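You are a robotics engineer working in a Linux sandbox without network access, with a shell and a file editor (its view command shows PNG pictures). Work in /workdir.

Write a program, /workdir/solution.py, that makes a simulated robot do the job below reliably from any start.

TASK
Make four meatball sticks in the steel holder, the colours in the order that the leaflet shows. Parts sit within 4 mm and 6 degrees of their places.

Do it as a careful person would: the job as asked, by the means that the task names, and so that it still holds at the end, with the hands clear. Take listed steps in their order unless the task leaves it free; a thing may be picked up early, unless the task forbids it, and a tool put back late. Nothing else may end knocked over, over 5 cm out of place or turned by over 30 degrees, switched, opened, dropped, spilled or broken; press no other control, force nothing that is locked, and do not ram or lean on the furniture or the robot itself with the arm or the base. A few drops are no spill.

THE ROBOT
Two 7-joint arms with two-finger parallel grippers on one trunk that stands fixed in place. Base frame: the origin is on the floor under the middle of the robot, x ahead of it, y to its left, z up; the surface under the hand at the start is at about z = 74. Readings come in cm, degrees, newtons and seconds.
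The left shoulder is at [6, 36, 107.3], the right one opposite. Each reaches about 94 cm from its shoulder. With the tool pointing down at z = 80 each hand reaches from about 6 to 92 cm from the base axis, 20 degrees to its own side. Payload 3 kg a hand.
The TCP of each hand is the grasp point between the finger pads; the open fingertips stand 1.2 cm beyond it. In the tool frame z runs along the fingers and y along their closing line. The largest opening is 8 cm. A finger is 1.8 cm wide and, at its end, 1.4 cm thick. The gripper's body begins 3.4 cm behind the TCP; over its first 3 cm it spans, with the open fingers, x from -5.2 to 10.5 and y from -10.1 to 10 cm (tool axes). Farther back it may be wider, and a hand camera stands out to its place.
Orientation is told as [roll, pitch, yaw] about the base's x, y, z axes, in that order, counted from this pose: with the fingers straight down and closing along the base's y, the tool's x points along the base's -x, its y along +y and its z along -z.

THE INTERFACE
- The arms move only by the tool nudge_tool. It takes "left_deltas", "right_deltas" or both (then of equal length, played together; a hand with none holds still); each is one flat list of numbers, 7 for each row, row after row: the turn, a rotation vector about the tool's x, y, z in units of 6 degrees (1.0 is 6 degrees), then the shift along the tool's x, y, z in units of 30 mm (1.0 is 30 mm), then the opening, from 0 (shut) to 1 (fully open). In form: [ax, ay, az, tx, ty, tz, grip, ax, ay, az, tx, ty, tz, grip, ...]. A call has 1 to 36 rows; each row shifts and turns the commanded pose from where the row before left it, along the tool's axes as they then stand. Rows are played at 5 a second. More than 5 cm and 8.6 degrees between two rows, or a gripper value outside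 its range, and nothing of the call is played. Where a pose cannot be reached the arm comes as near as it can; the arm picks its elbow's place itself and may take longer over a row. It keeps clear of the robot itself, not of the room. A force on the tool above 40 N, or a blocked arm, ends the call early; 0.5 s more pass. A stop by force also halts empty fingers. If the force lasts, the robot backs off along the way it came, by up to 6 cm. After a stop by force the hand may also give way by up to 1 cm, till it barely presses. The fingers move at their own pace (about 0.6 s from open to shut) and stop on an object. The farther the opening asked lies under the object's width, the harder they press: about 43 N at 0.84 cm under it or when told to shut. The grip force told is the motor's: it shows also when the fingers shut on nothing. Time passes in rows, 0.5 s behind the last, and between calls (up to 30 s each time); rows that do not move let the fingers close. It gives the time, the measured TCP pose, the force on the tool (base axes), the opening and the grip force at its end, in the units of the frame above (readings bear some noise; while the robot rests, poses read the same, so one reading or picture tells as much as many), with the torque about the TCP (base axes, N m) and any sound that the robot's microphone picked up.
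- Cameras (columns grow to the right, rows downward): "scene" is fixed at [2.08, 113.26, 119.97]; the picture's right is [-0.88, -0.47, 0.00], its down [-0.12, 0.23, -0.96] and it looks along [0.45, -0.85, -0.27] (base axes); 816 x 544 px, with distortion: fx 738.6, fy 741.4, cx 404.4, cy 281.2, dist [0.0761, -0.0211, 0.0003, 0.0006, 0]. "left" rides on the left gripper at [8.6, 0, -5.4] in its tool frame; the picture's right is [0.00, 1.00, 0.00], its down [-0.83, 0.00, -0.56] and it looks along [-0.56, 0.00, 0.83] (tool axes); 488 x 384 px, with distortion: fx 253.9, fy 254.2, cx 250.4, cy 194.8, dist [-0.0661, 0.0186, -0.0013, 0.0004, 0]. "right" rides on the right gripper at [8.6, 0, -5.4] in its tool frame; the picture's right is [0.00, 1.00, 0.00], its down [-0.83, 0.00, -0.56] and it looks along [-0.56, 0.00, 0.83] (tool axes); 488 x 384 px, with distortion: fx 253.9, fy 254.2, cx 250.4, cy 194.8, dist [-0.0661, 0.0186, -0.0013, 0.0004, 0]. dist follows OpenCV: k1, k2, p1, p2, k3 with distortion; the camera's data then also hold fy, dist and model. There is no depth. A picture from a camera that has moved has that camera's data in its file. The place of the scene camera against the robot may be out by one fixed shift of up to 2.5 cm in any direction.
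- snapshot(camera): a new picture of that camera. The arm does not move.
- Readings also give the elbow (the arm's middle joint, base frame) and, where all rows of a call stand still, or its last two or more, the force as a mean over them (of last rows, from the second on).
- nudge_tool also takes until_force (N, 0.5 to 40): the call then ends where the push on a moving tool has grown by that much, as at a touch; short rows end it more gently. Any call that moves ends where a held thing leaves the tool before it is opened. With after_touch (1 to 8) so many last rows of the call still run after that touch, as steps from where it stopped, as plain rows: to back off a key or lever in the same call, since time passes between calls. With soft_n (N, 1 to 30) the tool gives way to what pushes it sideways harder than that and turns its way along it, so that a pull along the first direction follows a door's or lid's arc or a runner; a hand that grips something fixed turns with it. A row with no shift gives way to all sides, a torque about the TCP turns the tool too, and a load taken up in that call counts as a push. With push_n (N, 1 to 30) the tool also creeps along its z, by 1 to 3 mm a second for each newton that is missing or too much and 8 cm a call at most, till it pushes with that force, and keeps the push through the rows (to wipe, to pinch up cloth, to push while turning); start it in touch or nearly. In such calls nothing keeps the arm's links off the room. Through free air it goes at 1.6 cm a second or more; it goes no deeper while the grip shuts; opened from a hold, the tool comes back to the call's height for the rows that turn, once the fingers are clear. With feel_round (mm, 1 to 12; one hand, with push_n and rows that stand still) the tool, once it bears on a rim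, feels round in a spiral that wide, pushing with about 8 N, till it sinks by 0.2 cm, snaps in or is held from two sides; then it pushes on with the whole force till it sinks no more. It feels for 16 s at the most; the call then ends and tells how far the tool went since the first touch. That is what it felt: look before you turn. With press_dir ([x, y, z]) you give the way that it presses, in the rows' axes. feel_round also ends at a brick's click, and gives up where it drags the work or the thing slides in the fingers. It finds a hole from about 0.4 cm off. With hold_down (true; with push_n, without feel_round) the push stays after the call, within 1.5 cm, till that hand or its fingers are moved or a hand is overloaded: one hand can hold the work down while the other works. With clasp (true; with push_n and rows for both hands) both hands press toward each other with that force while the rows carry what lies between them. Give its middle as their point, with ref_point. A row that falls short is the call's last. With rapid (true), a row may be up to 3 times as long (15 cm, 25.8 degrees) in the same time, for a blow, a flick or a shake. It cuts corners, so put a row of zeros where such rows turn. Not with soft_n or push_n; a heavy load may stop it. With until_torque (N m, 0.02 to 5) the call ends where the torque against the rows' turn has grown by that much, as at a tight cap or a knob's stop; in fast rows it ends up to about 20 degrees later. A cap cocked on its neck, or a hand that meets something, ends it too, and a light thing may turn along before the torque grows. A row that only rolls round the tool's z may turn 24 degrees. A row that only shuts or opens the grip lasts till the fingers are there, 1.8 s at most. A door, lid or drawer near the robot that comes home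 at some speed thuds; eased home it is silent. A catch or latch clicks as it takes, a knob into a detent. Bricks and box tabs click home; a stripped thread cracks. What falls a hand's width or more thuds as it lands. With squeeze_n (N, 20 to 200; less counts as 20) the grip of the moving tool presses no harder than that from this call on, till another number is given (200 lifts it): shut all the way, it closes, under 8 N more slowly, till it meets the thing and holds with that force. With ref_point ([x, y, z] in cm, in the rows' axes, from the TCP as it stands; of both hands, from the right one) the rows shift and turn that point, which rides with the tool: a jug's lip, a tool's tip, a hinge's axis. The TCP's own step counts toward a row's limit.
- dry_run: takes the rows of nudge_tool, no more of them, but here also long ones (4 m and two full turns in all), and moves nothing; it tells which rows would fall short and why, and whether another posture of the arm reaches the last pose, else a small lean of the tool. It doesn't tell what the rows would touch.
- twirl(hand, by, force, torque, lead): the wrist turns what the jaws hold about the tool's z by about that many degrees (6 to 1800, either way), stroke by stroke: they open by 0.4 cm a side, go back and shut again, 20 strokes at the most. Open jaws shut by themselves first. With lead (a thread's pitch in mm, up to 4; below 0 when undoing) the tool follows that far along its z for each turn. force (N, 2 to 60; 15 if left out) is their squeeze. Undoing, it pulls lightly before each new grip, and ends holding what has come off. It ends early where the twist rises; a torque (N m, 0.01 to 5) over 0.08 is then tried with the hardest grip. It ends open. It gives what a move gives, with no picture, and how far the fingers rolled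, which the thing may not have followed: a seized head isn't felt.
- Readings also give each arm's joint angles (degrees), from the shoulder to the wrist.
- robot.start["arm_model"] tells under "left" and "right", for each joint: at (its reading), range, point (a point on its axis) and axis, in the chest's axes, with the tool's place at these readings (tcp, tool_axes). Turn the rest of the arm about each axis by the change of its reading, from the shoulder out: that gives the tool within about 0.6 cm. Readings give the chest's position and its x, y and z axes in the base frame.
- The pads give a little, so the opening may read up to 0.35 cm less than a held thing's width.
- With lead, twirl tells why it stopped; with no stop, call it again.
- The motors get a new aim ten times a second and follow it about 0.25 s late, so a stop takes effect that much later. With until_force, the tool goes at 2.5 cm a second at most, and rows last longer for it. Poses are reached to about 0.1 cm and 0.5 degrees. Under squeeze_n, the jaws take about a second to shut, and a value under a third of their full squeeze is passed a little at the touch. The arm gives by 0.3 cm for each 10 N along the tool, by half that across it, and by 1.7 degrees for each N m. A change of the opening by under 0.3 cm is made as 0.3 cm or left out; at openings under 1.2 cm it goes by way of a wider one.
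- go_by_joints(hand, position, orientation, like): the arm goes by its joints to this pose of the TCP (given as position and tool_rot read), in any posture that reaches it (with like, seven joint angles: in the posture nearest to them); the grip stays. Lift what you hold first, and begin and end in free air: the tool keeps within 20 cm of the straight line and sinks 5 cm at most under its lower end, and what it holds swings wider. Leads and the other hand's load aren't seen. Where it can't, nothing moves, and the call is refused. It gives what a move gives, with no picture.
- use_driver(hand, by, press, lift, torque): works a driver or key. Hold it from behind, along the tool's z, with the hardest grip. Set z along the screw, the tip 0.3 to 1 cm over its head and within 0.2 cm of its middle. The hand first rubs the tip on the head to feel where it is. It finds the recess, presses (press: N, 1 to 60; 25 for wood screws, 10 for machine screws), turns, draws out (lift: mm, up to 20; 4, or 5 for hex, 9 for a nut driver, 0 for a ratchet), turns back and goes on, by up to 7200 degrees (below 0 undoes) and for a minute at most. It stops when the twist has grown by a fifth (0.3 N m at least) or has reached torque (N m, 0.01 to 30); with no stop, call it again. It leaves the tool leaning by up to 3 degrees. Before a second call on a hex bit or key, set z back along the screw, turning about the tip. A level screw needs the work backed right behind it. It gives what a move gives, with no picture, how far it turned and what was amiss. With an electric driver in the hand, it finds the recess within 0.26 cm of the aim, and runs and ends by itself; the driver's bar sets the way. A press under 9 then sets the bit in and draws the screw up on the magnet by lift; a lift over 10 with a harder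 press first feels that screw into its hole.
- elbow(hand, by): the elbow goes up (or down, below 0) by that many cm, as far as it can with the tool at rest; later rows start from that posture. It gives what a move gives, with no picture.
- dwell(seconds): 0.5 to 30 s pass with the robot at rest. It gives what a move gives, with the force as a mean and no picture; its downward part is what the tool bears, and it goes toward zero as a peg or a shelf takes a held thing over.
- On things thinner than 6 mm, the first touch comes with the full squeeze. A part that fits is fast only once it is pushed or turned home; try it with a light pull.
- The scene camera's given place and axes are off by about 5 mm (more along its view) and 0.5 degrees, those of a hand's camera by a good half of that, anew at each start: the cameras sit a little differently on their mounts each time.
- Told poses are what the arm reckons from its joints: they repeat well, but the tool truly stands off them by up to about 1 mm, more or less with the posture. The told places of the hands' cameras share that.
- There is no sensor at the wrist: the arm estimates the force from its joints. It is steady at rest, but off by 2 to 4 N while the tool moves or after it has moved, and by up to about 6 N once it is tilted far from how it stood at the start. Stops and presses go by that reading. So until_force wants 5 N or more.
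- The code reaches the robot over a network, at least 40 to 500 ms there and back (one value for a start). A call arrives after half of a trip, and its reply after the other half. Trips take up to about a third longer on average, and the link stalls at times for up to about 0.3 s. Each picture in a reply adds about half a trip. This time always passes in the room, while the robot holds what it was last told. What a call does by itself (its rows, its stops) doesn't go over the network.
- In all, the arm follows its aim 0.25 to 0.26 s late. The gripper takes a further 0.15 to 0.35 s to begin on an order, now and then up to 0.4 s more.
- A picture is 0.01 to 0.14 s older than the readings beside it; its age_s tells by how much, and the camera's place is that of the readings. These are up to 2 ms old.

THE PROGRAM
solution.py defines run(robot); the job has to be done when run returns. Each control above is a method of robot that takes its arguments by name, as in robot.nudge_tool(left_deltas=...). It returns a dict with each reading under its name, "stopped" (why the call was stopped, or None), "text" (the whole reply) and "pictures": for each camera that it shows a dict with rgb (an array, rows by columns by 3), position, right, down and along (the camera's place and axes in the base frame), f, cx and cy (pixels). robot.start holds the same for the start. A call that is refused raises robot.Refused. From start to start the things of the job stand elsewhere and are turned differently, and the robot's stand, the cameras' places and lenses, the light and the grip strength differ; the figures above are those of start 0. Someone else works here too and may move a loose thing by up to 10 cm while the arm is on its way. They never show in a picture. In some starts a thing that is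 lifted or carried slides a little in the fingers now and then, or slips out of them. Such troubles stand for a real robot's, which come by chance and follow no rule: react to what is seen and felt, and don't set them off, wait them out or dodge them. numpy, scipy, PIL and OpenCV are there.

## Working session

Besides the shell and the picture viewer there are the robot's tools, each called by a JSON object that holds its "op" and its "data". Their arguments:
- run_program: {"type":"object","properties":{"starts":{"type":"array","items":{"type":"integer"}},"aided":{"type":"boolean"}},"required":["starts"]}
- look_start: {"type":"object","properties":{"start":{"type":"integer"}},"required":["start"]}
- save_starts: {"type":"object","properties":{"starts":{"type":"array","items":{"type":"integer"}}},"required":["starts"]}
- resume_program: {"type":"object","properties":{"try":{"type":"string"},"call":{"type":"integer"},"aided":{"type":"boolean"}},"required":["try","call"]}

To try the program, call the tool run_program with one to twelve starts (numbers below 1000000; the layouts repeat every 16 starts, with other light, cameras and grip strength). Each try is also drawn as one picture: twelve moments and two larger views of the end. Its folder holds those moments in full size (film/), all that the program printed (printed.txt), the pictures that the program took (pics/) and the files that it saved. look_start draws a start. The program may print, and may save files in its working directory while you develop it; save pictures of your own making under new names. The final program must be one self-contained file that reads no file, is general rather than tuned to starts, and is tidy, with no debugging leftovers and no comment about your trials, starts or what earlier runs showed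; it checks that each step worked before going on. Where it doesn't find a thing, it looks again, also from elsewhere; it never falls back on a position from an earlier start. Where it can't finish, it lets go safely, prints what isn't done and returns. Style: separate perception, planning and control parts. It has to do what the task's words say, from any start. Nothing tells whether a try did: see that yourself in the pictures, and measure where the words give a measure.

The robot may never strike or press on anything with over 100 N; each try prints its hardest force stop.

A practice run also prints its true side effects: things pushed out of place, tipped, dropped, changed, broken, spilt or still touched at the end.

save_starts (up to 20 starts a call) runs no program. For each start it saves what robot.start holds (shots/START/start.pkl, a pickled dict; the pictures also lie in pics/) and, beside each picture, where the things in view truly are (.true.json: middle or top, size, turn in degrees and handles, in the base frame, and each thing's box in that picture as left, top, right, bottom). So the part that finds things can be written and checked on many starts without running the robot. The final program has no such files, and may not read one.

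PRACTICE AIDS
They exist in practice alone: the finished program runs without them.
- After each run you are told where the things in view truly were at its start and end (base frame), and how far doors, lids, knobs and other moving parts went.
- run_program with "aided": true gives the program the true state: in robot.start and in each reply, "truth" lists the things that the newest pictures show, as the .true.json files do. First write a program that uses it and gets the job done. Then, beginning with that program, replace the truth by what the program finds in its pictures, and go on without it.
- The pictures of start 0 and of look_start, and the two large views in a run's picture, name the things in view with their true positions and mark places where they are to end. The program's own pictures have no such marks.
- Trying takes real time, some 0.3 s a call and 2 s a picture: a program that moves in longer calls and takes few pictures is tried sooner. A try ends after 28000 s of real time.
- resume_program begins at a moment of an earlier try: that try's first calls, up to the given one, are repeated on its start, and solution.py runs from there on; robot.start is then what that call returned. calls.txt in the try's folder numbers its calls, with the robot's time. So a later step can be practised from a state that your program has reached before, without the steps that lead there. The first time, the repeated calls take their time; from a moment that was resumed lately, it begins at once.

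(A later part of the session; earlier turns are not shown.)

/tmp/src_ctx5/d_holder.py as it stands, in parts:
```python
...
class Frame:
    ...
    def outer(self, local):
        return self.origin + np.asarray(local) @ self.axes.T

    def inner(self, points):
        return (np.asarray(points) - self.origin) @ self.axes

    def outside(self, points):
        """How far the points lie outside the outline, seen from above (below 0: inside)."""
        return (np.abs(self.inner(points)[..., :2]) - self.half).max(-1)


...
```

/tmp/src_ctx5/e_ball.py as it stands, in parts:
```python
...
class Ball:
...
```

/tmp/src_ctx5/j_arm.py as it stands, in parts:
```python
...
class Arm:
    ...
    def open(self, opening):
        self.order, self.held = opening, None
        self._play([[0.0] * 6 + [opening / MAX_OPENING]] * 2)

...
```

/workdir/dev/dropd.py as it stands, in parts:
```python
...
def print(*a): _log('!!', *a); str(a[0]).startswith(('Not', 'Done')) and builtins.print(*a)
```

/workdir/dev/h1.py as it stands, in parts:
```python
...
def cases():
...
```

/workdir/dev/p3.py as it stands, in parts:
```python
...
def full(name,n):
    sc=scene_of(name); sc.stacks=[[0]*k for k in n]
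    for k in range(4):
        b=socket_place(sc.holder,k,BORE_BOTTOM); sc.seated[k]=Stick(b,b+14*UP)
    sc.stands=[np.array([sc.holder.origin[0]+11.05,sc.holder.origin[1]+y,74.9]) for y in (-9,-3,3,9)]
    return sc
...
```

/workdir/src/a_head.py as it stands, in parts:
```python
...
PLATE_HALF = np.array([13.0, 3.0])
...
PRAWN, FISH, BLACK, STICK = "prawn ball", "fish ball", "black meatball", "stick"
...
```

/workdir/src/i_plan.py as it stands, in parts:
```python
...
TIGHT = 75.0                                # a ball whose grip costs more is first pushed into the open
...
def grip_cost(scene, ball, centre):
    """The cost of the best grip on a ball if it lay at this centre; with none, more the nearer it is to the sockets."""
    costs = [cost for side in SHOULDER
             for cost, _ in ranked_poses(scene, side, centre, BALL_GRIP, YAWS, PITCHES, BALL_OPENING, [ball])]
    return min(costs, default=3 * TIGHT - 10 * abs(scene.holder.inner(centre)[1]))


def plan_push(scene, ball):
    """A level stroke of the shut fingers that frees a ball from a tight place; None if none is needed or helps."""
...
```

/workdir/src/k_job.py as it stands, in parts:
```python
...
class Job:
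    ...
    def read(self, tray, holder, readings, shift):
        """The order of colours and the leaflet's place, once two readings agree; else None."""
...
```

```bash
cd /workdir && for s in 5 10; do echo "=== $s"; grep -n "!!\|DROP\|stopped\|plan_push\|push_free" runs/018_start$s/out.txt | grep -v "force on the tool changed" | cut -c1-230 | awk '{k=$0; sub(/^[0-9]+:/,"",k); if(c[k]++<3) print}' | head -90; done
```

```text
=== 5
178:DROP 1.1189959342532754 [70.72 -8.08 95.29  0.    0.    0.  ] [('black', [58.6, -25.0, 75.3], 104), ('black', [79.5, -1.7, 76.2], 132)]
179:!! drop
231:!! a black meatball is not where it was
319:DROP 0.5562711684822299 [65.71 -9.62 89.98  0.   -0.08 -0.17] [('black', [79.5, -1.7, 76.2], 132)]
320:!! drop
414:DROP 1.3172122159928987 [ 69.87   2.17  95.21   0.   -10.     0.  ] [('black', [79.5, -1.7, 76.2], 132), ('fish', [64.9, -5.5, 76.2], 76)]
415:!! drop
522:DROP 0.8362812878952564 [68.46  9.24 93.61 -0.01  0.01 -0.03] [('black', [79.5, -1.7, 76.2], 132), ('fish', [64.9, -5.5, 76.2], 76)]
617:DROP 0.5796988642258645 [ 72.8  -18.55  90.61   0.04   0.12  -0.08] [('black', [79.5, -1.7, 76.2], 132), ('fish', [64.9, -5.5, 76.2], 76)]
701:    = plan_push  -> None
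702:    = plan_push  -> None
767:DROP 0.45543841764881576 [59.95  0.05 88.73  0.16  0.    0.16] [('fish', [64.9, -5.5, 76.2], 76)]
866:DROP 1.3982129518789215 [70.73  0.98 95.29  0.    0.    0.  ] [('prawn', [69.5, 1.3, 77.6], 104), ('fish', [64.9, -5.5, 76.2], 76)]
920:    = plan_push  -> Plan(116 prawn@[65.72 -9.62 76.09] left pick [ 63.17  -7.29  76.98   0.   -10.    45.  ] place [-10.  45.])
921:    = plan_push  -> None
927:  > push_free (prawn@[65.7  -9.48 76.09][-0.04  0.05  1.  ]) t=786
928:    = plan_push  -> Plan(116 prawn@[65.7  -9.48 76.09][-0.04  0.05  1.  ] left pick [ 63.15  -7.16  76.98   0.   -10.    45.  ] place [-10.  45.])
949:!! the fingers did not get hold of a part
965:!! the fingers did not get hold of a part
980:!! the fingers did not get hold of a part
1007:!! there is no room to take a prawn ball as planned
1045:DROP 1.2536945865503555 [ 71.59   7.39  95.21   0.   -10.    30.  ] [('prawn', [69.5, 1.3, 77.6], 104), ('fish', [65.0, -5.0, 76.2], 76)]
1255:DROP 0.5972605417648931 [62.69  4.05 90.44 -0.04  0.08 -0.  ] [('prawn', [69.5, 1.3, 77.6], 104)]
1377:DROP 0.16523724994819963 [53.93  0.02 85.26  0.   -0.08  0.08] [('prawn', [69.5, 1.3, 77.6], 104)]
2694:!! Not done: socket 2 lacks: prawn ball, black meatball; socket 4 lacks: fish ball
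=== 10
190:DROP 0.7519357007990844 [ 64.41 -18.04  94.43   0.    -0.12   0.09] [('black', [64.7, -24.7, 76.2], 76)]
191:!! drop
249:      #207 r 3  [58.76, -25.07, 83.52] [-0.1, -0.3, 0.2] w 1.7 [-2.2, -1.9, -0.6] stopped in row 3 (right hand): the held thing left the tool; the commanded pose is now the measured one
251:!! a part slipped out of the right hand
314:DROP 0.7123364382130222 [60.98 -1.28 91.89  0.05 -0.05  0.05] [('black', [64.7, -24.7, 76.2], 76)]
315:!! drop
408:DROP 0.28952067335492127 [74.75 11.23 91.6   0.03  0.3  -0.3 ] [('black', [64.7, -24.7, 76.2], 76)]
409:!! drop
476:!! a fish ball is not where it was
525:DROP 0.3669575645847685 [65.68 16.37 88.16  0.    0.    0.18] [('black', [64.7, -24.7, 76.2], 76)]
578:!! a black meatball is not where it was
616:!! a black meatball is not where it was
680:DROP 0.03926179291989342 [ 77.97  17.96  85.4   -0.16 -10.     0.1 ] [('black', [64.7, -24.7, 76.2], 76)]
778:DROP 0.07054892205956124 [68.52 15.42 85.55 -0.16 -0.2  30.  ] [('black', [64.7, -24.7, 76.2], 76)]
893:DROP 0.7286961832056018 [ 71.06 -16.78  91.69   0.   -12.81   4.19] [('black', [64.7, -24.7, 76.2], 76)]
1027:DROP 0.564092162023708 [ 68.11   8.19  93.81   0.    -9.9  -14.77] []
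1160:DROP 1.2655562942614391 [ 65.85 -13.42  95.29   0.     0.     0.  ] []
1294:DROP 0.8296792295220736 [62.65 -6.25 93.35  0.02  0.03  0.02] [('fish', [57.9, -6.5, 76.3], 39)]
1417:DROP 0.7097288499001472 [60.79  1.27 92.12 -0.1   0.05  0.  ] []
1475:!! a black meatball is not where it was
1587:    = plan_push  -> None
1593:!! a prawn ball is not where it was
1626:    = plan_push  -> None
1632:!! a prawn ball is not where it was
1695:    = plan_push  -> None
1700:!! a prawn ball is not where it was
1869:    = plan_push  -> Plan(160 prawn@[68.63  4.51 77.49] left pick [70.37  7.53 78.06  0.   50.   60.  ] place [50. 60.])
1875:  > push_free (prawn@[68.43  4.49 77.49][-0.04 -0.08  1.  ]) t=1731
2435:!! Not done: socket 1 lacks: prawn ball
```

View /workdir/runs/018_start5/film.png

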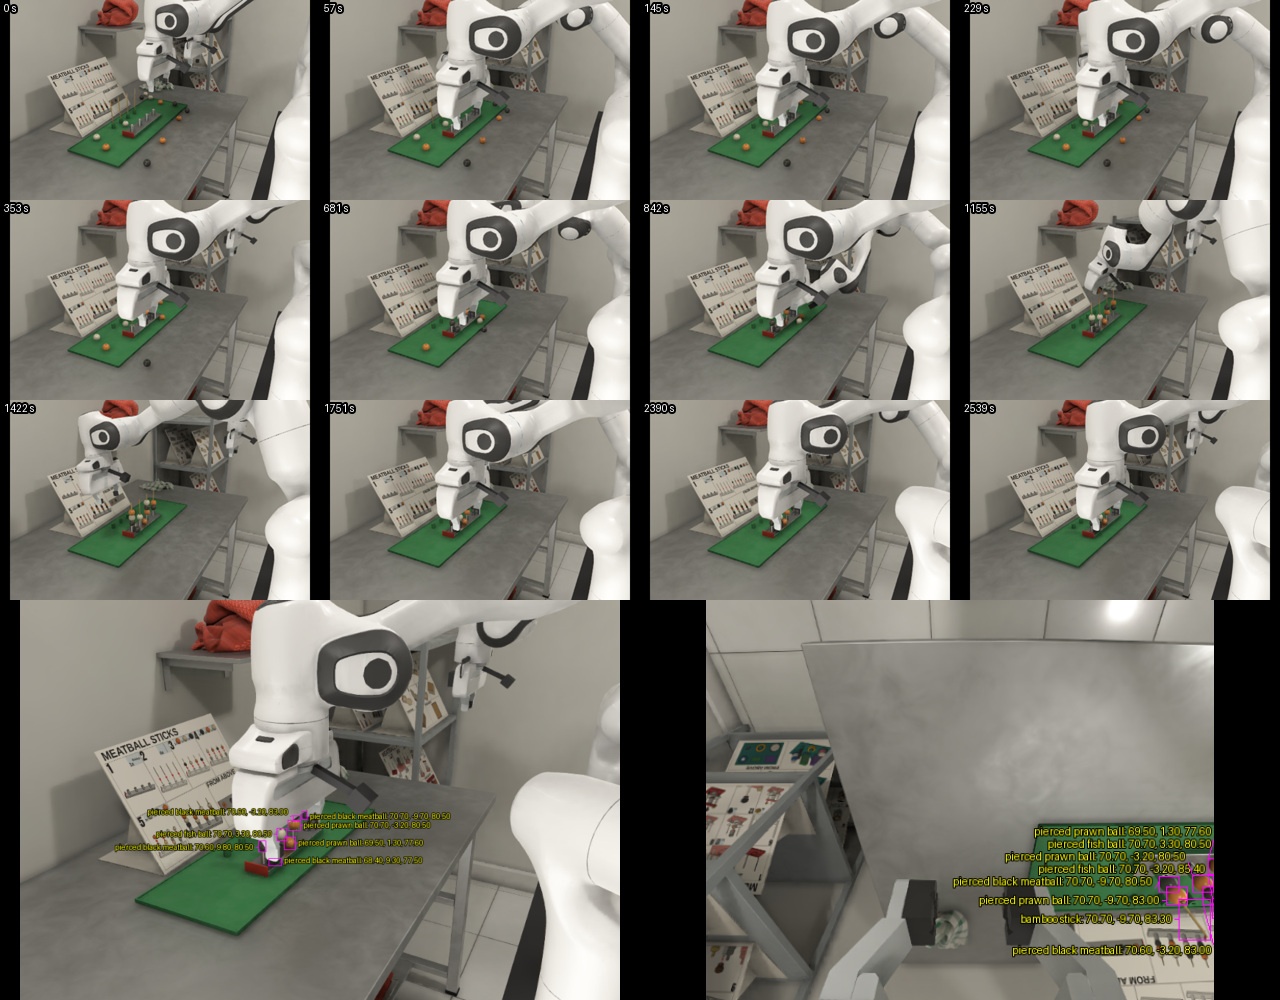

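```bash
cd /workdir && sed -n '2300,2694p' runs/018_start5/out.txt | grep "look V\|> " | awk '{printf "%s %s %s %s %s | ", $1,$2,$3,$4,$5}' | cut -c1-3000
```

```text
look V2040 [ 76.9 -35.93 | look V2043 [ 80.42 -42.84 | look V2046 [ 63.95 -12.91 | look V2049 [ 75.63 -15.16 | look V2052 [75.57 -6.22 95.94] | = fit_plate -> Frame(origin=array([70.73, 0.07, | > add_ball (1) t=2142  | = plan_push -> None  | = plan_ball -> None  | > search (<function Job.add_ball.<locals>.<lambda> at | look V2055 [ 58.7 -23.89 | look V2058 [ 75.95 -26.95 | look V2061 [ 79.4 -34. | look V2064 [ 62.97 -3.93 | look V2067 [74.12 -6.13 95.95] | look V2070 [73.18 2.12 96.05] | = fit_plate -> Frame(origin=array([70.71, 0.07, | > add_ball (1) t=2159  | = plan_push -> None  | = plan_ball -> None  | > search (<function Job.add_ball.<locals>.<lambda> at | look V2073 [ 54.85 -28.99 | look V2076 [ 71.85 -31.96 | look V2079 [ 75.36 -38.95 | look V2082 [ 58.96 -8.91 | look V2085 [ 70.6 -12.57 | look V2088 [70.51 -3.35 97.05] | = fit_plate -> Frame(origin=array([70.7 , | > add_ball (1) t=2176  | = plan_push -> None  | = plan_ball -> None  | > search (<function Job.add_ball.<locals>.<lambda> at | look V2091 [ 56.92 -19.06 | look V2094 [ 73.87 -21.86 | look V2097 [ 77.52 -28.86 | look V2100 [ 60.88 0.98 | look V2103 [71.54 -1.22 98.99] | look V2106 [70.07 6.59 99.07] | = fit_plate -> Frame(origin=array([70.71, 0.05, | > add_ball (1) t=2194  | = plan_push -> None  | = plan_ball -> None  | > search (<function Job.add_ball.<locals>.<lambda> at | look V2109 [ 51.87 -23.91 | look V2112 [ 68.91 -26.9 | look V2115 [ 72.33 -34.04 | look V2118 [ 55.79 -3.92 | look V2121 [67.69 -6.74 95.02] | look V2124 [67.63 2.34 94.99] | = fit_plate -> None  | look V2129 [ 51.85 24.11 | look V2132 [68.82 26.94 98.95] | look V2135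 [72.27 33.97 95.08] | look V2138 [ 55.97 3.89 | look V2141 [67.72 8.91 94.85] | look V2144 [67.61 -0.21 94.98] | = fit_plate -> None  | > add_ball (3) t=2235  | = plan_push -> None  | = plan_ball -> None  | > search (<function Job.add_ball.<locals>.<lambda> at | look V2147 [ 59.78 33.02 | look V2150 [76.71 35.99 99.94] | look V2153 [80.37 42.96 95.85] | look V2156 [ 63.8 13.05 | look V2159 [75.61 16.04 95.91] | look V2162 [75.61 6.93 95.91] | = fit_plate -> None  | look V2167 [ 59.89 -32.93 | look V2170 [ 76.9 -36.02 | look V2173 [ 80.32 -42.94 | look V2176 [ 63.94 -13.01 | look V2179 [ 75.59 -15.13 | look V2182 [75.72 -6.2 95.94] | = fit_plate -> Frame(origin=array([70.73, 0.07, | > add_ball (3) t=2272  | = plan_push -> None  | = plan_ball -> None  | > search (<function Job.add_ball.<locals>.<lambda> at | look V2185 [ 58.88 -23.96 | look V2188 [ 75.92 -26.89 | look V2191 [ 79.38 -33.98 | look V2194 [ 62.93 -3.99 | look V2197 [74.15 -6.29 96. | look V2200 [73.24 2.15 95.97] | = fit_plate -> Frame(origin=array([70.73, 0.04, | > add_ball (3) t=2289  | = plan_push -> None  | = plan_ball -> None  | > search (<function Job.add_ball.<locals>.<lambda> at | look V2203 [ 54.9 -28.85 | look V2206 [ 71.87 -32.03 | look V2209 [ 75.31 -38.92 | look V2212 [ 58.85 -9.12 | look V2215 [ 70.29 -11.9 | look V2218 [70.49 -2.89 97.05] | = fit_plate -> Frame(origin=a
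```

```bash
cd /workdir && cat > dev/u5.py <<'E'
exec(open('/workdir/dev/p3.py').read().rsplit('if __name__',1)[0])
if len(sys.argv)>2: exec(open(sys.argv[2]).read())
part=int(sys.argv[1]); rng=np.random.default_rng(3); cases=[]
for it in range(48):
    name=('012_start6','012_start10','012_start5')[it%3]; L=rng.integers(0,3); cut=rng.integers(0,4); n=[L+(k<cut) for k in range(4)][::rng.choice([1,-1])]
    while True:
        d=np.array([rng.uniform(-2.8,2.8),rng.uniform(-12,11.2)]); gap=d-[[0,y] for y in (-9.75,-3.25,3.25,9.75)]; r=np.linalg.norm(gap,axis=1); k=r.argmin()
        if r[k]<2.38: d+=gap[k]*(2.38/r[k]-1)
        if -12.8<d[1]<11.3: break
    cases.append((name,n,d))
ok=0
for name,n,d in cases[part::2]:
    sc=full(name,n); b=Ball(sc.holder.origin+[*d,3.5],FISH); sc.balls=[b]; t=time.time(); log=[]
    for k in range(4):
        c=grip_cost(sc,b,b.centre); log.append('%s %.0f'%((b.centre-sc.holder.origin)[:2].round(1),c))
        if c<TIGHT: break
        p=plan_push(sc,b)
        if p is None: break
        log.append('<p%d y%d>'%(p.pick[4],p.pick[5])); g=p.goal.copy(); loc=sc.holder.inner(g)
        if 0<sc.holder.outside(g)<1.4:
            loc=loc.copy(); ax=(np.abs(loc[:2])-PLATE_HALF).argmax(); loc[ax]=np.sign(loc[ax])*(PLATE_HALF[ax]+1.6); g=sc.holder.outer(loc)
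        b.centre=g
    good=c<150; ok+=good
    print('OK  ' if good else 'FAIL',name[4:],n,*log,'%.0fs'%(time.time()-t),flush=True)
print('ok',ok)
E
cat > dev/two.sh <<'E'
f=$1; shift; (python $f 0 "$@" > /tmp/o0.txt 2>&1 & python $f 1 "$@" > /tmp/o1.txt 2>&1; wait); cat /tmp/o0.txt /tmp/o1.txt | sed 's/np.int64//g' | sort
E
export OMP_NUM_THREADS=1; time sh dev/two.sh dev/u5.py
```

```text
FAIL start10 [(0), (0), (0), (0)] [-0.4 -0.9] 221 2s
FAIL start10 [(1), (1), (1), (2)] [-0.9 -7.4] 216 3s
FAIL start10 [(2), (1), (1), (1)] [0.8 1. ] 217 2s
FAIL start10 [(2), (2), (1), (1)] [ 0.6 -7.4] 219 2s
FAIL start10 [(2), (2), (1), (1)] [1.6 5. ] 209 2s
FAIL start10 [(3), (3), (2), (2)] [1.9 5.3] 206 2s
FAIL start10 [(3), (3), (2), (2)] [2.4 9.8] 201 2s
FAIL start10 [(3), (3), (2), (2)] [2.6 2.5] 199 2s
FAIL start5 [(0), (0), (0), (0)] [-0.   7.4] 225 <p60 y-165> [1.2 7.7] 213 4s
FAIL start5 [(1), (1), (0), (0)] [2.4 3.3] 201 2s
FAIL start5 [(2), (1), (1), (1)] [2.3 3.9] 202 2s
FAIL start5 [(2), (2), (2), (1)] [1.4 5.5] 211 2s
FAIL start5 [(2), (2), (2), (2)] [ 1.8 -6.1] 207 2s
FAIL start5 [(2), (2), (2), (2)] [-1.1  5.3] 214 2s
FAIL start5 [(2), (2), (3), (3)] [1.6 6.3] 209 <p60 y-180> [2.6 6.3] 199 5s
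FAIL start5 [(3), (3), (2), (2)] [ 2.8 -8.7] 197 2s
FAIL start6 [(1), (1), (0), (0)] [-0.4  5.6] 221 3s
FAIL start6 [(1), (1), (1), (1)] [ 0.3 -7.4] 222 2s
FAIL start6 [(1), (1), (1), (2)] [-1.3  1.3] 212 3s
FAIL start6 [(2), (2), (2), (2)] [1.7 1.5] 154 2s
FAIL start6 [(2), (3), (3), (3)] [-0.5  0.9] 220 3s
OK   start10 [(0), (0), (0), (0)] [ 2.3 -9. ] 134 <p20 y0> [  2.3 -10.7] 30 3s
OK   start10 [(0), (0), (0), (1)] [-0.1  0.4] 224 <p60 y-180> [2.4 0.4] 38 4s
OK   start10 [(0), (0), (1), (1)] [-0.2  5.9] 223 <p50 y180> [2.1 5.9] 93 8s
OK   start10 [(0), (0), (1), (1)] [-2.3  2.9] 25 0s
OK   start10 [(1), (1), (1), (0)] [ 2.4 -2.9] 201 <p20 y0> [ 2.4 -4.1] 147 <p30 y-15> [ 2.2 -4.8] 112 7s
OK   start10 [(1), (1), (2), (2)] [-2.2 -2.3] 26 0s
OK   start10 [(2), (2), (2), (3)] [-2.2  7.7] 65 0s
OK   start10 [(2), (3), (3), (3)] [-2.5  3.8] 25 0s
OK   start5 [(0), (0), (0), (0)] [-2.4 -2.9] 24 0s
OK   start5 [(0), (0), (0), (1)] [ -1.9 -11.2] 29 0s
OK   start5 [(0), (0), (0), (1)] [ -2.7 -10.5] 26 0s
OK   start5 [(0), (0), (1), (1)] [ -0.7 -12. ] 52 0s
OK   start5 [(1), (1), (1), (1)] [ -2.3 -10.2] 25 0s
OK   start5 [(1), (1), (1), (2)] [-2.1  4.3] 26 0s
OK   start5 [(1), (2), (2), (2)] [-1.8 -8.3] 85 <p60 y-180> [-1.8 -4.5] 63 3s
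OK   start5 [(2), (2), (3), (3)] [ -1.2 -12. ] 97 <p60 y-150> [  1.3 -16.3] 6 2s
OK   start6 [(0), (0), (1), (1)] [-1.6  7.7] 98 4s
OK   start6 [(0), (1), (1), (1)] [-1.7  8.1] 112 3s
OK   start6 [(1), (0), (0), (0)] [-1.5  0.4] 210 <p50 y-180> [2.2 0.4] 66 5s
OK   start6 [(1), (1), (1), (2)] [2.4 1.1] 94 3s
OK   start6 [(1), (2), (2), (2)] [-1.6  0.6] 209 <p60 y-180> [2.1 0.6] 124 8s
OK   start6 [(2), (2), (1), (1)] [ 2.3 -2.8] 202 <p40 y15> [ 2.1 -1.8] 135 5s
OK   start6 [(2), (2), (2), (1)] [ 2.1 -5.6] 116 3s
OK   start6 [(2), (2), (2), (1)] [-1.9 -0.1] 126 <p60 y-180> [ 2.6 -0.1] 55 6s
OK   start6 [(2), (2), (3), (3)] [  2.1 -10.8] 21 0s
OK   start6 [(2), (2), (3), (3)] [ 2.4 -7.2] 122 5s
OK   start6 [(3), (3), (3), (2)] [ -2.2 -10.6] 25 0s
ok 12
ok 15
real	1m1.759s
user	1m59.368s
sys	0m1.742s
```

```bash
cd /workdir && cat build.sh && wc -l src/*.py
```

```text
cd /workdir; cat src/*.py > solution.py; [ "$1" = final ] || cat dev/tail.py >> solution.py; [ -f "dev/$1.py" ] && cat dev/$1.py >> solution.py; python -m py_compile solution.py
    86 src/a_head.py
   106 src/b_view.py
    57 src/c_calib.py
   147 src/d_holder.py
   170 src/e_ball.py
   240 src/f_stick.py
    69 src/g_leaflet.py
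    80 src/h_scene.py
   428 src/i_plan.py
    98 src/j_arm.py
   568 src/k_job.py
  2049 total
```

```bash
cd /workdir && cat src/a_head.py src/b_view.py src/c_calib.py src/d_holder.py
```

```text
"""Make four meatball sticks in the steel holder, in the leaflet's order of colours.

Parts: geometry, perception, planning, control, and the job that ties them together.
Lengths are in cm and angles in degrees. A pose is [x, y, z, roll, pitch, yaw] in the base frame.
"""
import itertools
from dataclasses import dataclass, field, replace
from functools import partial

import cv2
import numpy as np
from scipy import ndimage
from scipy.optimize import least_squares
from scipy.sparse.csgraph import dijkstra
from scipy.spatial.distance import cdist
from scipy.spatial.transform import Rotation

# ======================================================================================
# Geometry: sizes of the parts and of the robot, and small helpers
# ======================================================================================

TABLE_Z = 74.0                      # nominal; the true level is measured from the holder
TRAY_FLOOR, TRAY_RIM = 0.9, 1.3     # heights over the table, as are the next four
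PLATE_TOP, SOCKET_TOP, BORE_TOP, BORE_BOTTOM = 2.3, 5.3, 4.9, 2.3
PLATE_HALF = np.array([13.0, 3.0])
SOCKET_PITCH, SOCKET_RADIUS = 6.5, 1.0
STICK_LENGTH, STICK_RADIUS, POINT_LENGTH = 14.0, 0.2, 1.2
BALL_RADIUS, BALL_HALF = 1.4, 1.2
STICKS, LAYERS = 4, 3
LEAFLET_LEAN, LEAFLET_HALF = np.radians(30), 21.0
SHELF_HEIGHT = 39.5
MAX_OPENING, SQUEEZE = 8.0, 20.0
PRAWN, FISH, BLACK, STICK = "prawn ball", "fish ball", "black meatball", "stick"

UP = np.array([0.0, 0.0, 1.0])
TOOL_DOWN = np.diag([-1.0, 1.0, -1.0])
CAMERA_PLACE = np.array([8.62, 0.0, -5.43])
CAMERA_AXES = Rotation.from_euler("zy", [90.0, -34.26], degrees=True).as_matrix()
SHOULDER = {"left": np.array([6.0, 36.0, 107.3]), "right": np.array([6.0, -36.0, 107.3])}


def unit(v):
    v = np.asarray(v, float)
    return v / np.linalg.norm(v, axis=-1, keepdims=True)


def heading(degrees):
    """The level unit vector at this angle from the base's x."""
    return np.array([np.cos(np.radians(degrees)), np.sin(np.radians(degrees)), 0.0])


def bearing(v):
    return np.degrees(np.arctan2(v[1], v[0]))


def angle_between(a, b):
    return np.degrees(np.arccos(np.clip(np.dot(unit(a), unit(b)), -1, 1)))


def across(v):
    """Two unit vectors square to v (or to each row of v) and to each other."""
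    first = unit(np.cross(v, [0.31, 0.95, 0.02]))
    return first, np.cross(unit(v), first)


def axes_of(pose):
    """The tool's axes, as columns, at this pose."""
    return Rotation.from_euler("xyz", pose[3:], degrees=True).as_matrix() @ TOOL_DOWN


def eye_of(pose):
    """The place of the hand's camera at this pose."""
    return pose[:3] + axes_of(pose) @ CAMERA_PLACE


def make_pose(place, yaw=0.0, pitch=0.0):
    return np.array([*place, 0.0, pitch, yaw], float)


def shifted(pose, shift):
    return np.r_[pose[:3] + shift, pose[3:]]


def box_corners(low, high):
    return np.array(list(itertools.product(*zip(low, high))), float)


# ======================================================================================
# Perception
# ======================================================================================

class View:
    """One picture with its camera model; for a hand's camera also the tool's pose."""

    def __init__(self, picture, opening=None, mount_error=np.zeros(6)):
        self.picture, self.opening = picture, opening
        self.rgb = picture["rgb"].astype(np.float32)
        self.smooth = blur(self.rgb, 0.8)
        red, green, blue = np.moveaxis(np.log(self.smooth + 12), 2, 0)
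        self.lightness = np.maximum(red, green)
        self.warmth, self.redness = red - blue, red - green
        self.matrix = np.array([[picture["f"], 0, picture["cx"]],
                                [0, picture.get("fy", picture["f"]), picture["cy"]], [0, 0, 1.0]])
        self.dist = np.asarray(picture.get("dist", np.zeros(5)), float)
        self.told_origin = np.asarray(picture["position"], float)
        self.told_axes = np.array([picture["right"], picture["down"], picture["along"]], float).T
        self.tool_axes = self.told_axes @ CAMERA_AXES.T
        self.tcp = self.told_origin - self.tool_axes @ CAMERA_PLACE
        self.remount(mount_error)
        self.free = self._free_of_fingers()

    def remount(self, error):
        """Correct the told camera by a shift (tool axes) and a turn (camera axes, degrees)."""
        self.origin = self.told_origin + self.tool_axes @ error[:3]
        self.axes = self.told_axes @ Rotation.from_rotvec(error[3:], degrees=True).as_matrix()

    def from_tool(self, points):
        return self.tcp + np.asarray(points) @ self.tool_axes.T

    def to_tool(self, points):
        return (np.asarray(points) - self.tcp) @ self.tool_axes

    def project(self, points):
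        """Pixels of base-frame points; what lies behind or far aside lands outside the picture."""
        q = (np.asarray(points) - self.origin) @ self.axes
        depth = np.maximum(q[..., 2], 1e-3)
        x, y = np.clip(q[..., 0] / depth, -1.7, 1.7), np.clip(q[..., 1] / depth, -1.7, 1.7)
        k1, k2, p1, p2, k3 = self.dist
        r2 = x * x + y * y
        gain = 1 + r2 * (k1 + r2 * (k2 + r2 * k3))
        u = x * gain + 2 * p1 * x * y + p2 * (r2 + 2 * x * x)
        v = y * gain + p1 * (r2 + 2 * y * y) + 2 * p2 * x * y
        return np.stack([u, v], -1) * np.diag(self.matrix)[:2] + self.matrix[:2, 2]

    def rays(self, pixels):
        pixels = np.asarray(pixels, float)
        flat = cv2.undistortPointsIter(pixels.reshape(-1, 1, 2), self.matrix, self.dist, None, None,
                                       (cv2.TERM_CRITERIA_COUNT, 12, 0))[:, 0]
        return unit(np.c_[flat, np.ones(len(flat))] @ self.axes.T).reshape(*pixels.shape[:-1], 3)

    def on_level(self, pixels, z):
        """Where the pixels' rays meet the level z; rays that don't go down end far away."""
        rays = self.rays(pixels)
        return self.origin + rays * ((z - self.origin[2]) / np.minimum(rays[..., 2:], -0.02))

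    def sees(self, pixels):
        """Which pixels lie in the picture and are not hidden by the camera's own fingers."""
        return sample(self.free, pixels) > 0.99

    def _free_of_fingers(self):
        free = np.ones(self.rgb.shape[:2], np.float32)
        if self.opening is not None:
            half = self.opening / 2
            for side in (-1, 1):
                tip = box_corners([-1.0, half - 0.1, -0.8], [1.0, half + 1.5, 1.3])
                root = box_corners([-1.1, half + 0.6, -3.6], [1.2, half + 2.9, -2.0])
                pixels = self.project(self.from_tool(np.r_[tip, root] * [1, side, 1]))
                cv2.fillConvexPoly(free, cv2.convexHull(np.round(pixels).astype(np.int32)), 0)
        return free


def sample(image, pixels):
    """Bilinear values of an image at an array of pixels; zero outside of it."""
    flat = np.asarray(pixels, np.float32).reshape(-1, 2)
    count = len(flat)
    grid = np.pad(flat, ((0, -count % 512), (0, 0))).reshape(-1, 512, 2)
    values = cv2.remap(image, grid, None, cv2.INTER_LINEAR)
    return values.reshape(-1, *image.shape[2:])[:count].reshape(np.shape(pixels)[:-1] + image.shape[2:])


def blur(image, sigma):
    return cv2.GaussianBlur(image, (0, 0), sigma)


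def disc(size):
    return cv2.getStructuringElement(cv2.MORPH_ELLIPSE, (size, size))


def crest(profiles):
    """The highest point of each row, to a fraction of a step, and its value."""
    rows = np.arange(len(profiles))
    at = profiles[:, 1:-1].argmax(1) + 1
    before, top, after = (profiles[rows, at + k] for k in (-1, 0, 1))
    bend = np.minimum(before - 2 * top + after, -1e-9)
    return at + np.clip((before - after) / (2 * bend), -1, 1), top


def peaks(score, spacing, least):
    """Indices of the local maxima of a map that pass a least value, best first."""
    found = np.argwhere((score == ndimage.maximum_filter(score, spacing)) & (score > least))
    return found[np.argsort(-score[tuple(found.T)])]


# ---- a hand camera's mount, from the finger pads ---------------------------------------

def pad_edges(opening):
    """Points on the edges of the two black pads, and their outward normals (tool frame)."""
    front, end, back, top, waist = 0.875, 0.96, 0.93, -0.54, 0.83
    edges = [((front, 0.15, end), (front, back - 0.15, end), (0, 0, 1)),
             ((front, back, end - 0.2), (front, back, top + 0.15), (0, 1, 0)),
             ((-front, 0.15, top), (-front, waist - 0.15, top), (-1, 0, 0)),
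             ((0.5, waist, top), (-0.6, waist, top), (0, 1, 0))]
    points = np.array([np.linspace(a, b, 8) for a, b, _ in edges]) + [0, opening / 2, 0]
    normals = np.array([[normal] for *_, normal in edges], float)
    mirror = [1, -1, 1]
    return np.r_[points, points * mirror], np.r_[normals, normals * mirror]


def calibrate_mount(views):
    """The mount error that lays the pads' model over the pads in pictures of one hand's camera.

    Gives the error and how far the edges then still miss, in cm.
    """
    steps = np.arange(-0.9, 0.91, 0.075)
    shifts = np.array(list(itertools.product(steps, repeat=3)))
    contrast = np.zeros(len(shifts))
    for view in views:
        view.remount(np.zeros(6))
        image = blur(np.log(view.rgb.mean(2) + 5), 1.2)
        points, normals = pad_edges(view.opening)
        for way in (-1, 1):
            probe = (points + 0.12 * way * normals)[:, ::3].reshape(-1, 3)
            contrast += way * sample(image, view.project(view.from_tool(probe - shifts[:, None]))).sum(1)
    error = np.r_[shifts[contrast.argmax()], 0, 0, 0]

    for reach in (0.2, 0.12):
        offsets, seen = np.linspace(-reach, reach, 21), []
        for view in views:
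            view.remount(error)
            points, normals = pad_edges(view.opening)
            probe = points[:, :, None] + normals[:, :, None] * offsets[:, None]
            profiles = sample(blur(view.rgb.mean(2), 0.8), view.project(view.from_tool(probe)))
            at, _ = crest(np.gradient(profiles.mean(1), axis=1))
            edge = points + normals * np.interp(at, range(len(offsets)), offsets)[:, None, None]
            ends = view.project(view.from_tool(edge[:, [0, -1]]))
            normal = unit(ends[:, 1] - ends[:, 0])[:, ::-1] * [1, -1]
            seen.append((view, points.mean(1), ends.mean(1), normal))

        def misses(error):
            gaps = []
            for view, points, pixels, normal in seen:
                view.remount(error)
                gaps.append(((view.project(view.from_tool(points)) - pixels) * normal).sum(1))
            return np.concatenate(gaps)

        error = least_squares(lambda e: np.r_[misses(e), e[3:] * [6, 6, 1]], error,
                              loss="cauchy", f_scale=0.5).x
    return error, np.median(np.abs(misses(error))) * np.linalg.norm(CAMERA_PLACE) / views[0].matrix[0, 0]


# ---- tray and holder -----------------------------------------------------------------

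@dataclass
class Frame:
    """A level frame: a thing's middle, the way of its long side, and its half sizes."""
    origin: np.ndarray
    yaw: float
    half: np.ndarray

    @property
    def axes(self):
        return np.array([heading(self.yaw), heading(self.yaw + 90), UP]).T

    @property
    def corners(self):
        return self.outer(np.c_[[[1, 1], [1, -1], [-1, -1], [-1, 1]] * self.half, np.zeros(4)])

    def outer(self, local):
        return self.origin + np.asarray(local) @ self.axes.T

    def inner(self, points):
        return (np.asarray(points) - self.origin) @ self.axes

    def outside(self, points):
        """How far the points lie outside the outline, seen from above (below 0: inside)."""
        return (np.abs(self.inner(points)[..., :2]) - self.half).max(-1)


def is_green(rgb):
    return (rgb[..., 1] > 1.3 * rgb[..., 0]) & (rgb[..., 1] > 1.15 * rgb[..., 2]) & (rgb[..., 1] > 25)


def is_red(rgb):
    """Red, as against a prawn ball's orange."""
    red, green, blue = np.moveaxis(rgb, -1, 0)
    return (red > 1.5 * green) & (red * blue > 1.4 * green ** 2) & (red > 25)


def plan_view(views, test, z):
    """A grid of points at level z and the share of the views in which each passes a colour test."""
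    x, y = np.meshgrid(np.arange(25, 110, 0.25), np.arange(-80, 80, 0.25), indexing="ij")
    points = np.dstack([x, y, np.full(x.shape, z)])
    passed, seen = np.zeros(x.shape), np.zeros(x.shape)
    for view in views:
        pixels = view.project(points)
        weight = view.sees(pixels) / np.linalg.norm(points - view.origin, axis=2) ** 3
        passed += weight * sample(test(view.smooth).astype(np.float32), pixels)
        seen += weight
    return points, np.where(seen > 0, passed / np.maximum(seen, 1e-12), np.nan)


def largest_patch(points, mask, width):
    """The box round the largest part of a mask that is at least this wide, or None."""
    brush = disc(int(4 * width) | 1)
    labels, count = ndimage.label(cv2.morphologyEx(mask.astype(np.uint8), cv2.MORPH_OPEN, brush))
    if count == 0:
        return None
    patch = points[labels == np.bincount(labels.ravel())[1:].argmax() + 1]
    middle, size, yaw = cv2.minAreaRect(patch[:, :2].astype(np.float32))
    yaw = (yaw + (90 if size[1] > size[0] else 0)) % 180
    return Frame(np.r_[middle, patch[0, 2]], yaw, np.array(sorted(size, reverse=True)) / 2)


def find_tray(views, table_z):
    points, green = plan_view(views, is_green, table_z + TRAY_FLOOR)
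    tray = largest_patch(points, green > 0.5, 2.0)
    return tray if tray is not None and tray.half[0] > PLATE_HALF[0] else None


def find_holder(views, tray, table_z):
    """The holder's rough frame, on the table, with the long axis toward the red end; or None."""
    points, green = plan_view(views, is_green, table_z + PLATE_TOP)
    plate = largest_patch(points, (green < 0.5) & (tray.outside(points) < -1.5), 4.0)
    if plate is None or np.abs(plate.half - PLATE_HALF).max() > 2.5:
        return None
    _, red = plan_view(views, is_red, table_z + PLATE_TOP + 0.5)
    along = plate.inner(points[(red > 0.3) & (plate.outside(points) < 2.0)])[:, 0]
    if len(along) < 20:
        return None
    return Frame(np.r_[plate.origin[:2], table_z], plate.yaw - 180 * (np.median(along) < 0), PLATE_HALF)


def socket_place(holder, index, height):
    """A point on a socket's axis, at a height over the table; sockets count from the red end."""
    return holder.outer([((STICKS - 1) / 2 - index) * SOCKET_PITCH, 0, height])


def layer_height(layer):
    """The height over the table of a ball's centre on a stick."""
    return SOCKET_TOP + BALL_HALF * (2 * layer + 1)


def fit_holder(views, holder):
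    """Fit the holder's frame to the dark bores of its empty sockets; None if they are not found."""
    steps = np.arange(-2.0, 2.01, 0.05)
    patch = np.dstack([*np.meshgrid(steps, steps, indexing="ij"), np.zeros((len(steps),) * 2)])
    within = np.linalg.norm(patch, axis=2) < 1.3
    sightings = []
    for view, index in itertools.product(views, range(STICKS)):
        points = socket_place(holder, index, BORE_TOP) + patch
        pixels = view.project(points)
        if view.sees(pixels[within]).all() and angle_between(view.origin - points[0, 0], UP) < 42:
            light = sample(view.lightness, pixels)
            depth = (blur(light, 7.0) - blur(light, 2.0)) * within
            if depth.max() > 0.15:
                bore = np.average(points, axis=(0, 1), weights=np.maximum(depth - 0.8 * depth.max(), 0))
                sightings.append((index, view.origin, unit(bore - view.origin)))
    if len({index for index, *_ in sightings}) < 3:
        return None

    def misses(p):
        frame = Frame(p[:3], p[3], PLATE_HALF)
        return np.array([np.cross(ray, socket_place(frame, index, BORE_TOP) - origin)
                         for index, origin, ray in sightings])

    best = least_squares(lambda p: np.r_[misses(p).ravel(), 0.2 * (p[2] - holder.origin[2])],
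                         np.r_[holder.origin, holder.yaw], loss="soft_l1", f_scale=0.06).x
    return Frame(best[:3], best[3], PLATE_HALF) if np.median(np.linalg.norm(misses(best), axis=1)) < 0.15 else None


def fit_plate(views, holder):
    """Fit the holder's frame to three edges of its plate against the tray, whatever it holds; or None."""
    length, width = PLATE_HALF
    edges = [((1 - length, -width), (length - 2, -width)), ((length - 2, width), (1 - length, width)),
             ((-length, width - 0.3), (-length, 0.3 - width))]
    outline = np.array([np.linspace([*a, PLATE_TOP], [*b, PLATE_TOP], 24) for a, b in edges])
    normals = unit(np.cross(outline[:, -1:] - outline[:, :1], UP))
    greens = [blur(is_green(view.smooth).astype(np.float32), 1.0) for view in views]

    def placed(p):
        return Frame(np.r_[p[:2], holder.origin[2]], p[2], PLATE_HALF)

    best = np.r_[holder.origin[:2], holder.yaw]
    for reach in (2.0, 0.8):
        offsets = np.arange(-reach, reach, 0.05)
        probes = placed(best).outer(outline[:, :, None] + normals[:, :, None] * offsets[:, None])
        rises = np.gradient([sample(green, view.project(probes)) for view, green in zip(views, greens)], axis=-1)
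        at, rise = (a.reshape(rises.shape[:-1]) for a in crest(rises.reshape(-1, len(offsets))))
        seen = placed(best).outer(outline + normals * (offsets[0] + 0.05 * at[..., None]))

        def misses(p):
            return ((placed(p).inner(seen) - outline) * normals).sum(-1)

        best = least_squares(lambda p: misses(p)[rise > 0.05], best, loss="cauchy", f_scale=0.1).x
    shown = ((np.abs(misses(best)) < 0.15) & (rise > 0.05)).mean(2).max(0)
    return placed(best) if shown.min() > 0.5 else None
```

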